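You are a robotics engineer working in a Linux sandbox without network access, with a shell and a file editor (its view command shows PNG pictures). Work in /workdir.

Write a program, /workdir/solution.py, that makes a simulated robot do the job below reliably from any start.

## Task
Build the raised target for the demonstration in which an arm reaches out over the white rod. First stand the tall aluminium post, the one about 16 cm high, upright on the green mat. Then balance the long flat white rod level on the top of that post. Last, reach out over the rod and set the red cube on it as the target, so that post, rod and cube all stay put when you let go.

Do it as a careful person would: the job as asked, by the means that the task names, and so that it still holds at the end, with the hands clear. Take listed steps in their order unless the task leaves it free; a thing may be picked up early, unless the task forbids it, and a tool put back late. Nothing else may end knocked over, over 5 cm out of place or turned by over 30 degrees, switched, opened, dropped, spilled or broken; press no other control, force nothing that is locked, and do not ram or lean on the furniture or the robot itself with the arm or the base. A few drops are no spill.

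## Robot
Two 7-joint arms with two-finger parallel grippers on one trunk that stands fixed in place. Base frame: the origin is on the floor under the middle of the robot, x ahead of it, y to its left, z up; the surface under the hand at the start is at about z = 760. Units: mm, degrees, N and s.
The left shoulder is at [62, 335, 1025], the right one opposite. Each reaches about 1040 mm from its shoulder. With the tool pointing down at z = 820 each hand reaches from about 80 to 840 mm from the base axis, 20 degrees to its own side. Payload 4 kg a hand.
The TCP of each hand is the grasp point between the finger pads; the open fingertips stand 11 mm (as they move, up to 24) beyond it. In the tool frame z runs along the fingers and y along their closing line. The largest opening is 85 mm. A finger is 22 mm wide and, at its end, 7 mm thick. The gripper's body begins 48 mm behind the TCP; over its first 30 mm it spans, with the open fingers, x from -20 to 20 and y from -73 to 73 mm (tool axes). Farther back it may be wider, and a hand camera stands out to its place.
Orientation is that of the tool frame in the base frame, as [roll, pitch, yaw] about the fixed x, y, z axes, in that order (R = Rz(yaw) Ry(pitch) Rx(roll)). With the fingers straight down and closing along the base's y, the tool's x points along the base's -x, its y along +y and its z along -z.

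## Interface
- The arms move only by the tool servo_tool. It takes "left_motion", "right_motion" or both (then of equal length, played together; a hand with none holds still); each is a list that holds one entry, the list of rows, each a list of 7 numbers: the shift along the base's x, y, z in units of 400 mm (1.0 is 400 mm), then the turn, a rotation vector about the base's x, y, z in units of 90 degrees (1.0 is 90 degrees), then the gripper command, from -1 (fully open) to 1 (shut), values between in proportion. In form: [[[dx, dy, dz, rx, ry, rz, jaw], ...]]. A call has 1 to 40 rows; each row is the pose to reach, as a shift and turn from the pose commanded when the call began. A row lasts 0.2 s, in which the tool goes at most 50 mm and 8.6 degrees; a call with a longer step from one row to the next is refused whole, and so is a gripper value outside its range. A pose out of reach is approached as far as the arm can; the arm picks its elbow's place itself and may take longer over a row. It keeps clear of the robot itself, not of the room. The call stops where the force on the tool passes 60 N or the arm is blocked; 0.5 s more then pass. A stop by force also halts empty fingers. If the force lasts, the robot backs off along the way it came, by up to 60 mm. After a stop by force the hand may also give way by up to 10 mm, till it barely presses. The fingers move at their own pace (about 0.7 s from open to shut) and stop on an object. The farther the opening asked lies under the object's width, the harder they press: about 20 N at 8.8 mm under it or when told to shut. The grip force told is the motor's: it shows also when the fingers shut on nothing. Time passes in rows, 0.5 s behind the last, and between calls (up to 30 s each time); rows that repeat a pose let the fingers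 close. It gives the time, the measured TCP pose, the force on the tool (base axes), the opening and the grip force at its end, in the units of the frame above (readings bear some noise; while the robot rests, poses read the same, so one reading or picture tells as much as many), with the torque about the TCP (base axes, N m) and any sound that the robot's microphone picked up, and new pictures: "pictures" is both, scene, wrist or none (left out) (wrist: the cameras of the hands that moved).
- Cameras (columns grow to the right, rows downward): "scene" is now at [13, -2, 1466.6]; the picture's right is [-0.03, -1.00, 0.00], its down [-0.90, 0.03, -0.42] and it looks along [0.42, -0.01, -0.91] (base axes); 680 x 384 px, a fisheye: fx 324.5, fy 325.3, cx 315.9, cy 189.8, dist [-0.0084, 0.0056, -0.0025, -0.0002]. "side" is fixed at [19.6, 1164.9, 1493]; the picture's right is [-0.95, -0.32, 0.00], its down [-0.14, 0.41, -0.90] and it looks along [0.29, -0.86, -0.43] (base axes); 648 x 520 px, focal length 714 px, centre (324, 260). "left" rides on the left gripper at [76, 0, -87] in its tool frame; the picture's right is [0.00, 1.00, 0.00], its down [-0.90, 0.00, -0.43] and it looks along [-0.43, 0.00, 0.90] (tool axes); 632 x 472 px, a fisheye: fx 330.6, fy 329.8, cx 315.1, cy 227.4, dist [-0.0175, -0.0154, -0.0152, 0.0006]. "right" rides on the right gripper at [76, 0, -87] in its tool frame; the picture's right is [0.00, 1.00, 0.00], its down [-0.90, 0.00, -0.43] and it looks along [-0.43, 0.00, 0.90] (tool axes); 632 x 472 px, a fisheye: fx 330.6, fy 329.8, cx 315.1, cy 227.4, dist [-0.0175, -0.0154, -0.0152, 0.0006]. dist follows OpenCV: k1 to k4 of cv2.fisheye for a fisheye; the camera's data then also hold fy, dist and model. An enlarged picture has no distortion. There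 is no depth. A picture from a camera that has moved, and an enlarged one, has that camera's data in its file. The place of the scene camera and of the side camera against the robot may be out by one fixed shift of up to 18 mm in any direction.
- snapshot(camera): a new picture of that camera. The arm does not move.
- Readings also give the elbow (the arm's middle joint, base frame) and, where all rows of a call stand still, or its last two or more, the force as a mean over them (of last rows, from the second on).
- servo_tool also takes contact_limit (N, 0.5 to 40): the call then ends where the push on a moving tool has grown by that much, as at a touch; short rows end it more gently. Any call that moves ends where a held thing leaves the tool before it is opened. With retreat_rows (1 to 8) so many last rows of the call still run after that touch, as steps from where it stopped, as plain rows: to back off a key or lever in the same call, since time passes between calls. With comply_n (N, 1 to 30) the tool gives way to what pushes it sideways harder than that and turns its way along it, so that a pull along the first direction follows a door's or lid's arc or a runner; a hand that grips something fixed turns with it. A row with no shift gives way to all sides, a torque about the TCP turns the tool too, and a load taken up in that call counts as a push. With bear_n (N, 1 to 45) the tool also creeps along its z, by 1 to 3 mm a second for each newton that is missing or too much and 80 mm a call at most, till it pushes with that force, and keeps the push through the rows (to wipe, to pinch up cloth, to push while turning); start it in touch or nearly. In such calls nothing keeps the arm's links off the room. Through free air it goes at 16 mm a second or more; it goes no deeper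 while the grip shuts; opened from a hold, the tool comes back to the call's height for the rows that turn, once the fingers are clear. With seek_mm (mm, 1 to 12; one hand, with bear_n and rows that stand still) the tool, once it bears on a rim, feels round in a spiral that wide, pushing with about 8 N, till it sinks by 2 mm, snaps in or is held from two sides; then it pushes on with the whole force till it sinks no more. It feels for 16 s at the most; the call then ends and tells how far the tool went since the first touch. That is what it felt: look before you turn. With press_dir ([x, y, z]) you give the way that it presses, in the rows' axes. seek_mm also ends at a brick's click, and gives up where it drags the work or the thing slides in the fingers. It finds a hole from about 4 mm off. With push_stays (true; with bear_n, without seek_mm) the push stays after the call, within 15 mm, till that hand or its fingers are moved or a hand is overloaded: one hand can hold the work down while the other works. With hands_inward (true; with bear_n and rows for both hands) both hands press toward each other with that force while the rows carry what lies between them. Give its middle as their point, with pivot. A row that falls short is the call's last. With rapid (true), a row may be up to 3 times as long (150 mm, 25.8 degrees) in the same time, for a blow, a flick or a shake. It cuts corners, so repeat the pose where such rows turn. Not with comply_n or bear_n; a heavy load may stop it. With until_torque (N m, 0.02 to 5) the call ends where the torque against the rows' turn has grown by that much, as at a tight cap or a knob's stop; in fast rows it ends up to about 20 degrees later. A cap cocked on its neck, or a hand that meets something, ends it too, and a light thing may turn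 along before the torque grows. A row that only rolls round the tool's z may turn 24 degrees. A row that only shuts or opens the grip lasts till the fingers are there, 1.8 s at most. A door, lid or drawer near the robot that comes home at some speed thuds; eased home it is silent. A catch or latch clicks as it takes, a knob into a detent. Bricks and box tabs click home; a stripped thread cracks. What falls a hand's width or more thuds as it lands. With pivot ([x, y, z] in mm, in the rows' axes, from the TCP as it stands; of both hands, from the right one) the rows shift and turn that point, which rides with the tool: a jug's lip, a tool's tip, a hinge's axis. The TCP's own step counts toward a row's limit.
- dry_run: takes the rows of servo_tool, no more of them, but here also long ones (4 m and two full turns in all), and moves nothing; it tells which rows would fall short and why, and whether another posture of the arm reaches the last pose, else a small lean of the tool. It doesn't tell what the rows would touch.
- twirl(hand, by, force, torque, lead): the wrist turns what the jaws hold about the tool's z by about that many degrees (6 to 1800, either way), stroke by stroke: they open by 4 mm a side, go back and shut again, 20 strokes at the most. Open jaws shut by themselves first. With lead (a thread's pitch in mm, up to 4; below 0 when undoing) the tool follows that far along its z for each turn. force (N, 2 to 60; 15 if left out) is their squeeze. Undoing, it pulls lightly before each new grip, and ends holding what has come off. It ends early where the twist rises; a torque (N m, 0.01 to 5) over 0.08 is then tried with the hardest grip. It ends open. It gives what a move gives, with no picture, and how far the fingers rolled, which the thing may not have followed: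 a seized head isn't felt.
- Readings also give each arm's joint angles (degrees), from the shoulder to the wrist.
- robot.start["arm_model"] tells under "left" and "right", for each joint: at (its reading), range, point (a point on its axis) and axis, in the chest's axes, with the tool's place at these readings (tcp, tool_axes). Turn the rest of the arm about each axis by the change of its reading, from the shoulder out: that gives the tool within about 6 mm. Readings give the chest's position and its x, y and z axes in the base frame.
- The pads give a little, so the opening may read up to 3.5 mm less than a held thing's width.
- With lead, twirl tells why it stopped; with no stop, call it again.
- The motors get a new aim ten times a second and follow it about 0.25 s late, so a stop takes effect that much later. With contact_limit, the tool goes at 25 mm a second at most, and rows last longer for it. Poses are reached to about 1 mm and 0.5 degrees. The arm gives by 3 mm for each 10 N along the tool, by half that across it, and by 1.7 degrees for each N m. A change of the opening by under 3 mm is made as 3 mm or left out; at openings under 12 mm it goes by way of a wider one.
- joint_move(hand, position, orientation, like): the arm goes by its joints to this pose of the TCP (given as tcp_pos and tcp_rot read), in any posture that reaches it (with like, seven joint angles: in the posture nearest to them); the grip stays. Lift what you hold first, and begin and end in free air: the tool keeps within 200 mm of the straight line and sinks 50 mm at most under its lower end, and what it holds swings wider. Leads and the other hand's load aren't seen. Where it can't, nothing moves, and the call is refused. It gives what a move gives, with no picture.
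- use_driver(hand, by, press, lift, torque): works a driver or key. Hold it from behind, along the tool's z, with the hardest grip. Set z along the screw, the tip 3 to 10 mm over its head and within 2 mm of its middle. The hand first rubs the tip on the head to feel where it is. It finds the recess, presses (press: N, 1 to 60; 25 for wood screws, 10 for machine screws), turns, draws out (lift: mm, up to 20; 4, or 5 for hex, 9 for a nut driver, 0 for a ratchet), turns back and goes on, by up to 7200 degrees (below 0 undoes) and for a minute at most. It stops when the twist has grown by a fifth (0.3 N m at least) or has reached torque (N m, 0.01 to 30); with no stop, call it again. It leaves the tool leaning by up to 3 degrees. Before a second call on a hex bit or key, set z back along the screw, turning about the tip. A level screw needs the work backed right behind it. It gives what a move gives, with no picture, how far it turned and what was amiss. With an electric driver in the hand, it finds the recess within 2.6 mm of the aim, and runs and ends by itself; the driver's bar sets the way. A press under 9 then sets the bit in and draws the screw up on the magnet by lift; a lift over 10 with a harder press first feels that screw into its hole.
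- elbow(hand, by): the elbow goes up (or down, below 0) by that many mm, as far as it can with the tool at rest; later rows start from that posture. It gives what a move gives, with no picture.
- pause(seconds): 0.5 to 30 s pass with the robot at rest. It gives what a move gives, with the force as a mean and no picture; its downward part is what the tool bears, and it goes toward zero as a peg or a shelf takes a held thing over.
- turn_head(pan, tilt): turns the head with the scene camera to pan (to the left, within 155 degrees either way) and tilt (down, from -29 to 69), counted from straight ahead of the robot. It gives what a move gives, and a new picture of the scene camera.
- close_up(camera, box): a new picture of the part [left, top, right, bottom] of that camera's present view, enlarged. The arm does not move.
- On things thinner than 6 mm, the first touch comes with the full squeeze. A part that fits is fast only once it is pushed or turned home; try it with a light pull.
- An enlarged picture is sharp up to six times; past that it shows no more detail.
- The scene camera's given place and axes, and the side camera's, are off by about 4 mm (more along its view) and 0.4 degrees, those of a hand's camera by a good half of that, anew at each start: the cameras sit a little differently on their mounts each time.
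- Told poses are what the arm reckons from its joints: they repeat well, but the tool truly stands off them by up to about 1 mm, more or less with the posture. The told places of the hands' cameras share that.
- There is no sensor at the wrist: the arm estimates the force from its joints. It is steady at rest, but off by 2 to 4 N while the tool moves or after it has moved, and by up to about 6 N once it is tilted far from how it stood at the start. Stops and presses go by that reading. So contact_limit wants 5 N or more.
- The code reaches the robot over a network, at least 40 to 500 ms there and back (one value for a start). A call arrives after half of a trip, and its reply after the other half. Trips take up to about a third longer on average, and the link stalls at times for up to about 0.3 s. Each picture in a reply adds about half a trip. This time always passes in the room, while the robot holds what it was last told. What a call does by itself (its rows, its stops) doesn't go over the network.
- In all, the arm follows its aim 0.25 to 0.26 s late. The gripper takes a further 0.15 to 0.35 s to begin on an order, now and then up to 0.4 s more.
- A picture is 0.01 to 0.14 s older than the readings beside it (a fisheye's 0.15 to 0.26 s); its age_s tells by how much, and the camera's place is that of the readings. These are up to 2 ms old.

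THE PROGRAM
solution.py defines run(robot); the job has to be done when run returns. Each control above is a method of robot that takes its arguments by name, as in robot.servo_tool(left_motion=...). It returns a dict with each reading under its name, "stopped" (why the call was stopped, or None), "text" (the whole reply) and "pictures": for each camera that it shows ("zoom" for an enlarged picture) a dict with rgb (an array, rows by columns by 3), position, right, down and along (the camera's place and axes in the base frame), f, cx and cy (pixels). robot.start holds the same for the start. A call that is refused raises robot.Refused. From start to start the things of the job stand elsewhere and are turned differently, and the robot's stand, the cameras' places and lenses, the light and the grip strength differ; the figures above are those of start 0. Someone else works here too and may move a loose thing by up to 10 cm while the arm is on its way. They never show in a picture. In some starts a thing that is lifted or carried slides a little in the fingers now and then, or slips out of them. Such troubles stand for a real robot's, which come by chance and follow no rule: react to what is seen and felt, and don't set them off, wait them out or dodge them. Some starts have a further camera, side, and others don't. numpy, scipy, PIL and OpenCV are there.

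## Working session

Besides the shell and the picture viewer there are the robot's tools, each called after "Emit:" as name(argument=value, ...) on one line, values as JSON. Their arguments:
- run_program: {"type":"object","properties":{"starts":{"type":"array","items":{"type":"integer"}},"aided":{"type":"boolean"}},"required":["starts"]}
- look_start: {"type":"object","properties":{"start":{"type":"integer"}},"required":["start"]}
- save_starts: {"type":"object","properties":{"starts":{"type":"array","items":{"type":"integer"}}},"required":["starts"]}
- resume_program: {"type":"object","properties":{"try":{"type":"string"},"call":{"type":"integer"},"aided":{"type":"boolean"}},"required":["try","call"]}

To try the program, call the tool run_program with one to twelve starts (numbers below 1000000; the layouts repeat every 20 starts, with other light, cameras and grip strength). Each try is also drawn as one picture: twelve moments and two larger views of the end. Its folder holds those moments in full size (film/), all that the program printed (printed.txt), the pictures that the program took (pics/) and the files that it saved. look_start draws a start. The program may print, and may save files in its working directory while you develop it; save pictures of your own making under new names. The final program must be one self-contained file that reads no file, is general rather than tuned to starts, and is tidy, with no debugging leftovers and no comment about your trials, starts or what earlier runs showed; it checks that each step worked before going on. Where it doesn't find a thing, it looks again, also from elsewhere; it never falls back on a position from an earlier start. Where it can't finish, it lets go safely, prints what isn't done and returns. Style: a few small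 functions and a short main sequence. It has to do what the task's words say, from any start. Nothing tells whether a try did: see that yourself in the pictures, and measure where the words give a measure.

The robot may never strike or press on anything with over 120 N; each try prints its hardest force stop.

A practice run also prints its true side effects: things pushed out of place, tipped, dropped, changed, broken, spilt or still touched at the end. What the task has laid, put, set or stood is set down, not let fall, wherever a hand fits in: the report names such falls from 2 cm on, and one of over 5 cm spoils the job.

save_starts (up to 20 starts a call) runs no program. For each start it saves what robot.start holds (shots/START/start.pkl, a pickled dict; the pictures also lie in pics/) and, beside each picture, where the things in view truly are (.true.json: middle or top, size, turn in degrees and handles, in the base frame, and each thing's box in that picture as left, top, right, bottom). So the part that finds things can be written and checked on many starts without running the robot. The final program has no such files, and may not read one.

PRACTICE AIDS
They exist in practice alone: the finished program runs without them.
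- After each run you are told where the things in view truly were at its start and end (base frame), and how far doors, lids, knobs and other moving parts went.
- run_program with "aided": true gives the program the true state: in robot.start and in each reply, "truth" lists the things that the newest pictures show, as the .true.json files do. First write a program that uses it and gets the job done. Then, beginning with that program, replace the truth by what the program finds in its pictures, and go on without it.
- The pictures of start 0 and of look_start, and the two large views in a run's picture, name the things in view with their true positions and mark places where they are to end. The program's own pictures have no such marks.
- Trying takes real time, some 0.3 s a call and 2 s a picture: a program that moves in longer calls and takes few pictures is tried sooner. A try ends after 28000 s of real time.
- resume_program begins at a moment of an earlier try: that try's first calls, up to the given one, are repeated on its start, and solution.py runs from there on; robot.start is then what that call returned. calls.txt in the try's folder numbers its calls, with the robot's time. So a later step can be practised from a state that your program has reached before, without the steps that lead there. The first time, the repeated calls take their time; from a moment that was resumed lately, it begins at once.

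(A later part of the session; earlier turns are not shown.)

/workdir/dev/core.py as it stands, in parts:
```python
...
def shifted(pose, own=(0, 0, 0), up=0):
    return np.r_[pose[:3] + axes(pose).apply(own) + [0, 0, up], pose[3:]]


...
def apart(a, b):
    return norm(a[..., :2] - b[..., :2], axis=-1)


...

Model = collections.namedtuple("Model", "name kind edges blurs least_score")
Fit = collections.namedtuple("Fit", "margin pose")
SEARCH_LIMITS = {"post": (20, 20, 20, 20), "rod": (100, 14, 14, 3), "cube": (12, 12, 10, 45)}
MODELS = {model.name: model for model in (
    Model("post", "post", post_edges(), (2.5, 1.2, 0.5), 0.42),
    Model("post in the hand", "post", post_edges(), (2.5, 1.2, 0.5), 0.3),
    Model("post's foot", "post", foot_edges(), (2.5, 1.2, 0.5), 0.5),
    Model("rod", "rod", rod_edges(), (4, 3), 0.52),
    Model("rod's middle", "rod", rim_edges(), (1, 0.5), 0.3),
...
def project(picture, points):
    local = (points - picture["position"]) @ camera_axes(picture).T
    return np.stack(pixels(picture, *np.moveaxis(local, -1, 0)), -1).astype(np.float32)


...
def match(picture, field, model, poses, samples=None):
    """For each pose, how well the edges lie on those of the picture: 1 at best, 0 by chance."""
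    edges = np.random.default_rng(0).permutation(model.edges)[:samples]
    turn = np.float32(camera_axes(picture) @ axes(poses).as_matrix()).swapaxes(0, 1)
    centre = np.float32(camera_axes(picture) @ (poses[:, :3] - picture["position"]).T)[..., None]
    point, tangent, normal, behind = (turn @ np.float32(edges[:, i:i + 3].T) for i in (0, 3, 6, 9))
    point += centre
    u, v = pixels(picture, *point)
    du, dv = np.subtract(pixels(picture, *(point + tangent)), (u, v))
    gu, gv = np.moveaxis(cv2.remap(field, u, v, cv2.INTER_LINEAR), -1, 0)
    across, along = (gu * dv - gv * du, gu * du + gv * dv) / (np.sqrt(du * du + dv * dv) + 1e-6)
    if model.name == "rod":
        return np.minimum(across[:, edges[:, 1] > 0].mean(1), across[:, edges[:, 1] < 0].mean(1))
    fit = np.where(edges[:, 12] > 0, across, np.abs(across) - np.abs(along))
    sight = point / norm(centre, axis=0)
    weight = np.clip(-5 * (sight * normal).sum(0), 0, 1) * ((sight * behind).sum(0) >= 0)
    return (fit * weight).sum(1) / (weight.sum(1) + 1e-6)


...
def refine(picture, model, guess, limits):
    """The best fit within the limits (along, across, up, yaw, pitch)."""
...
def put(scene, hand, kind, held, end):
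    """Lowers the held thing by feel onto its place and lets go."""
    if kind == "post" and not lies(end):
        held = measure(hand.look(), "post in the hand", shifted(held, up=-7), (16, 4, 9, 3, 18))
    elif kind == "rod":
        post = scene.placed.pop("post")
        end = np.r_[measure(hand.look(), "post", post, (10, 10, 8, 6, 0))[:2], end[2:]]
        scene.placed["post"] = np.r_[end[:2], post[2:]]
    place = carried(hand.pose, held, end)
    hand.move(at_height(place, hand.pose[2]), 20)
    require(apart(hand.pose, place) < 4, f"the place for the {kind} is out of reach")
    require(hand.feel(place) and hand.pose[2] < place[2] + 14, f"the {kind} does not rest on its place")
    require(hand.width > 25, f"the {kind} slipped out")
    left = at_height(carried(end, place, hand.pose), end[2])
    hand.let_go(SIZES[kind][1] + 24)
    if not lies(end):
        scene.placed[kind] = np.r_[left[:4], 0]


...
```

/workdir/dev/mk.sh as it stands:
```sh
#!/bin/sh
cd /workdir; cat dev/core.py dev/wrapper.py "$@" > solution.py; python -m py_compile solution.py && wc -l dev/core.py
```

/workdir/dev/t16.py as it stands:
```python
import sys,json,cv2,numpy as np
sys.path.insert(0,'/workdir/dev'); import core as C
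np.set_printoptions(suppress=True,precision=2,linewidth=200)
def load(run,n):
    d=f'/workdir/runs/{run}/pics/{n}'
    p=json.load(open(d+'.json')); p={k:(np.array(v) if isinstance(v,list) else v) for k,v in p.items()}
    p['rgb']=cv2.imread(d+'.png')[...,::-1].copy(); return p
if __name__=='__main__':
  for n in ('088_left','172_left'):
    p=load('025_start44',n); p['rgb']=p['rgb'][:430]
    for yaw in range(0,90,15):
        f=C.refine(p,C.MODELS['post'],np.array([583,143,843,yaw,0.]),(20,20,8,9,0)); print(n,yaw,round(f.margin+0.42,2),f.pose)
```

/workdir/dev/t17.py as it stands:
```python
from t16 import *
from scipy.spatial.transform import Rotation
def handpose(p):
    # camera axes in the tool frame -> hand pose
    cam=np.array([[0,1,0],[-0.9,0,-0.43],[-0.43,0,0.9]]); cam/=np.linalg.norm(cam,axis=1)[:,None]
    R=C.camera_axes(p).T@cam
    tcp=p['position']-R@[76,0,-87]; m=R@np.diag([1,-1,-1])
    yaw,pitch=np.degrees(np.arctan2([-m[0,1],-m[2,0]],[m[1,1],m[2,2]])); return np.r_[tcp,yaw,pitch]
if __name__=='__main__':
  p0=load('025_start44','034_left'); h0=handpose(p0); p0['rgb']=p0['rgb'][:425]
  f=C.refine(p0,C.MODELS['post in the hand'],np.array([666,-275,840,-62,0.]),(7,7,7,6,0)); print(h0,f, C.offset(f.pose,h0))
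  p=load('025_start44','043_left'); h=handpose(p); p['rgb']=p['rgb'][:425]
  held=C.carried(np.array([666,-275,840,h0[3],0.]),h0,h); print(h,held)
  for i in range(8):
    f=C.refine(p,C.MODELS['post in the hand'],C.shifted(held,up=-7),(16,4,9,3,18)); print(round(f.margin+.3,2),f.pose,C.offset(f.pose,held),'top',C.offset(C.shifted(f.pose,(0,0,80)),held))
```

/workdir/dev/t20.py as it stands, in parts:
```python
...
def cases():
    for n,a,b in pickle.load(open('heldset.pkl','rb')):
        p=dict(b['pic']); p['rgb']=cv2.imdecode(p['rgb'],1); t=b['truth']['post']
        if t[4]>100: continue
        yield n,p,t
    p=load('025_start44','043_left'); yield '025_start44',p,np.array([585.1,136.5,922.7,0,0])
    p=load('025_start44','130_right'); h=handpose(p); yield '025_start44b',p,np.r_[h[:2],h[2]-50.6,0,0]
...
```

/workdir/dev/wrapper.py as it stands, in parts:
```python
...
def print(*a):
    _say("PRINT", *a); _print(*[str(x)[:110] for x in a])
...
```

```bash
cd /workdir/dev; cat > t21.py <<'E'
import sys,glob,pickle,cv2,numpy as np
sys.path.insert(0,'/workdir/dev'); import core as C
from t17 import handpose,load
np.set_printoptions(suppress=True,precision=1,linewidth=200)
rng=np.random.default_rng(1); seen=set(); M=C.MODELS['post']; res=[]
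for f in sorted(glob.glob('/workdir/runs/*/log.pkl'))[::-1]:
    for e in pickle.load(open(f,'rb')):
        T=e.get('truth',{})
        if e['cam'] not in('left','right') or 'zoom' in e['tag'] or 'rod' not in T or 'post' not in T: continue
        if T['rod'][2]<950 or not 60<C.apart(T['rod'],T['post'])<110: continue
        key=f.split('_')[-1]
        if key in seen: continue
        seen.add(key)
        p=dict(e['pic']); p['rgb']=cv2.imdecode(p['rgb'],1); t=np.r_[T['post'][:4],0]
        ref=C.refine(p,M,t,(6,6,6,4,0)); s=f'{key:16} {ref.margin+.42:.2f} |'
        for k in range(6):
            big=k>=3
            g=C.shifted(t,np.r_[rng.uniform(-1,1,2)*(18 if big else 4),0])+[0,0,0,rng.uniform(-3,3),0]
            q=C.refine(p,M,g,(22,22,8,8,0)); err=C.apart(q.pose,ref.pose); s+=' %4.1f(%.2f)'%(err,q.margin+.42); res.append((err,q.margin))
        print(s)
res=np.array(res); print(len(res),'off>3 accepted',((res[:,0]>3)&(res[:,1]>0)).sum(),'rejected',(res[:,1]<=0).sum())
E
time python t21.py
```

```text
start33/log.pkl  0.66 |  0.0(0.66)  0.1(0.66)  0.0(0.66)  0.0(0.66)  0.0(0.66)  0.0(0.66)
start31/log.pkl  0.70 |  0.3(0.70)  0.3(0.70)  0.2(0.70)  0.4(0.70)  0.4(0.70)  0.4(0.70)
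start28/log.pkl  0.70 |  0.1(0.70)  0.0(0.70)  0.0(0.70)  0.1(0.70)  0.1(0.70)  0.2(0.70)
start26/log.pkl  0.70 |  0.1(0.70)  0.1(0.70)  0.1(0.70)  0.1(0.70)  0.1(0.70)  0.0(0.70)
start24/log.pkl  0.65 |  0.1(0.65)  0.0(0.65)  0.1(0.65)  0.0(0.65)  0.0(0.65)  0.0(0.65)
start23/log.pkl  0.67 |  0.0(0.67)  0.1(0.67)  0.1(0.67)  0.1(0.67)  0.1(0.67)  0.1(0.67)
start30/log.pkl  0.73 |  0.0(0.73)  0.0(0.73)  0.0(0.73)  0.0(0.73)  0.0(0.73)  0.1(0.73)
start7/log.pkl   0.67 |  0.1(0.67)  0.0(0.67)  0.0(0.67)  0.1(0.67)  0.0(0.67)  0.0(0.67)
start19/log.pkl  0.68 |  0.1(0.68)  0.1(0.68)  0.1(0.68)  0.1(0.68)  0.1(0.68)  0.0(0.68)
start16/log.pkl  0.72 |  0.2(0.72)  0.1(0.72)  0.1(0.72)  0.1(0.72)  0.1(0.72)  0.1(0.72)
start10/log.pkl  0.72 |  0.0(0.72)  0.0(0.72)  0.1(0.72)  0.0(0.72)  0.1(0.72)  0.0(0.72)
start18/log.pkl  0.76 |  0.0(0.76)  0.0(0.76)  0.1(0.76)  0.0(0.76)  0.0(0.76)  0.0(0.76)
start17/log.pkl  0.73 |  0.0(0.73)  0.1(0.73)  0.1(0.73)  0.1(0.73)  0.1(0.73)  0.0(0.73)
start14/log.pkl  0.75 |  0.1(0.75)  0.1(0.75)  0.0(0.75)  0.1(0.75)  0.1(0.75)  0.1(0.75)
start15/log.pkl  0.68 |  0.1(0.68)  0.0(0.68)  0.1(0.68)  0.1(0.68)  0.1(0.68)  0.0(0.68)
start0/log.pkl   0.70 |  0.1(0.70)  0.1(0.70)  0.0(0.70)  0.1(0.70)  0.1(0.70)  0.0(0.70)
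start9/log.pkl   0.71 |  0.1(0.71)  0.2(0.71)  0.1(0.71)  0.2(0.71)  0.1(0.71)  0.1(0.71)
start8/log.pkl   0.71 |  0.3(0.71)  0.1(0.71)  0.2(0.71)  0.1(0.71)  0.1(0.71)  0.3(0.71)
start6/log.pkl   0.70 |  0.0(0.70)  0.0(0.70)  0.0(0.70)  0.0(0.70)  0.1(0.70)  0.0(0.70)
start13/log.pkl  0.70 |  0.1(0.70)  0.2(0.70)  0.2(0.70)  0.1(0.70)  0.1(0.70)  0.1(0.70)
start12/log.pkl  0.78 |  0.0(0.78)  0.1(0.78)  0.1(0.78)  0.0(0.78)  0.0(0.78)  0.1(0.78)
start11/log.pkl  0.66 |  0.0(0.66)  0.1(0.66)  0.0(0.66)  0.1(0.66)  0.0(0.66)  0.0(0.66)
132 off>3 accepted 0 rejected 0
real	2m27.321s
user	2m36.425s
sys	1m0.737s
```

```bash
cd /workdir; cp dev/core.py dev/core_v4.py; python - <<'E'
p='dev/core.py'; s=open(p).read()
def rep(old,new):
    global s
    assert s.count(old)==1,(old,s.count(old)); s=s.replace(old,new)
rep('''Model = collections.namedtuple("Model", "name kind edges blurs least_score")
''','''# The ballast counts as so many unmatched edges, so that no pose wins by turning its edges out of sight.
Model = collections.namedtuple("Model", "name kind edges blurs least_score ballast", defaults=[1e-6])
''')
rep('''(2.5, 1.2, 0.5), 0.3),
    Model("post's foot"''','''(2.5, 1.2, 0.5), 0.22, ballast=40),
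    Model("post's foot"''')
rep("(weight.sum(1) + 1e-6)","(weight.sum(1) + model.ballast)")
rep('''"post", post, (10, 10, 8, 6, 0))''','''"post", post, (22, 22, 8, 8, 0))''')
open(p,'w').write(s)
E
diff dev/core_v4.py dev/core.py; cp dev/core.py solution.py; cd dev; cat > t22.py <<'E'
import sys,pickle,cv2,numpy as np
sys.path.insert(0,'/workdir/dev'); import core as C
from t17 import handpose,load
M=C.MODELS['post in the hand']; A=[];B=[];E=[]
def cut(p):
    p=dict(p); p['rgb']=cv2.imdecode(p['rgb'],1); h=handpose(p); p['rgb']=p['rgb'][:int(C.project(p,C.shifted(h,(18,0,48))[:3])[1])]; return p,h
for n,a,b in pickle.load(open('heldset.pkl','rb')):
    t=b['truth']['post']
    if t[4]>100: continue
    p,h=cut(b['pic']); g=np.r_[t[:3],h[3],0]; B.append(C.refine(p,M,C.shifted(g,up=-7),(16,4,9,3,18)).margin+.22)
    t=a['truth']['post']
    if t[4]<5:
        p,h=cut(a['pic']); g=np.r_[t[:3],h[3],0]; A.append(C.refine(p,M,g,(7,7,7,6,0)).margin+.22)
        E.append(C.refine(p,M,C.shifted(g,(0,40,0)),(7,7,7,6,0)).margin+.22)
print('before grip',np.sort(A).round(2)[:8]); print('held',np.sort(B).round(2)[:8]); print('wrong place',np.sort(E).round(2)[-8:])
E
python t22.py
```

```text
150c150,151
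< Model = collections.namedtuple("Model", "name kind edges blurs least_score")
---
> # The ballast counts as so many unmatched edges, so that no pose wins by turning its edges out of sight.
> Model = collections.namedtuple("Model", "name kind edges blurs least_score ballast", defaults=[1e-6])
155c156
<     Model("post in the hand", "post", post_edges(), (2.5, 1.2, 0.5), 0.3),
---
>     Model("post in the hand", "post", post_edges(), (2.5, 1.2, 0.5), 0.22, ballast=40),
241c242
<     return (fit * weight).sum(1) / (weight.sum(1) + 1e-6)
---
>     return (fit * weight).sum(1) / (weight.sum(1) + model.ballast)
699c700
<         end = np.r_[measure(hand.look(), "post", post, (10, 10, 8, 6, 0))[:2], end[2:]]
---
>         end = np.r_[measure(hand.look(), "post", post, (22, 22, 8, 8, 0))[:2], end[2:]]
before grip [0.31 0.31 0.32 0.32 0.34 0.34 0.34 0.35]
held [0.24 0.26 0.3  0.3  0.3  0.31 0.32 0.32]
wrong place [0.12 0.12 0.13 0.14 0.14 0.16 0.17 0.24]
```

```bash
cd /workdir; sed -i 's/0.22, ballast=40/0.2, ballast=40/' dev/core.py; cp dev/core.py solution.py; python -m py_compile solution.py; grep -n "ballast" solution.py
```

```text
150:# The ballast counts as so many unmatched edges, so that no pose wins by turning its edges out of sight.
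151:Model = collections.namedtuple("Model", "name kind edges blurs least_score ballast", defaults=[1e-6])
156:    Model("post in the hand", "post", post_edges(), (2.5, 1.2, 0.5), 0.2, ballast=40),
242:    return (fit * weight).sum(1) / (weight.sum(1) + model.ballast)
```

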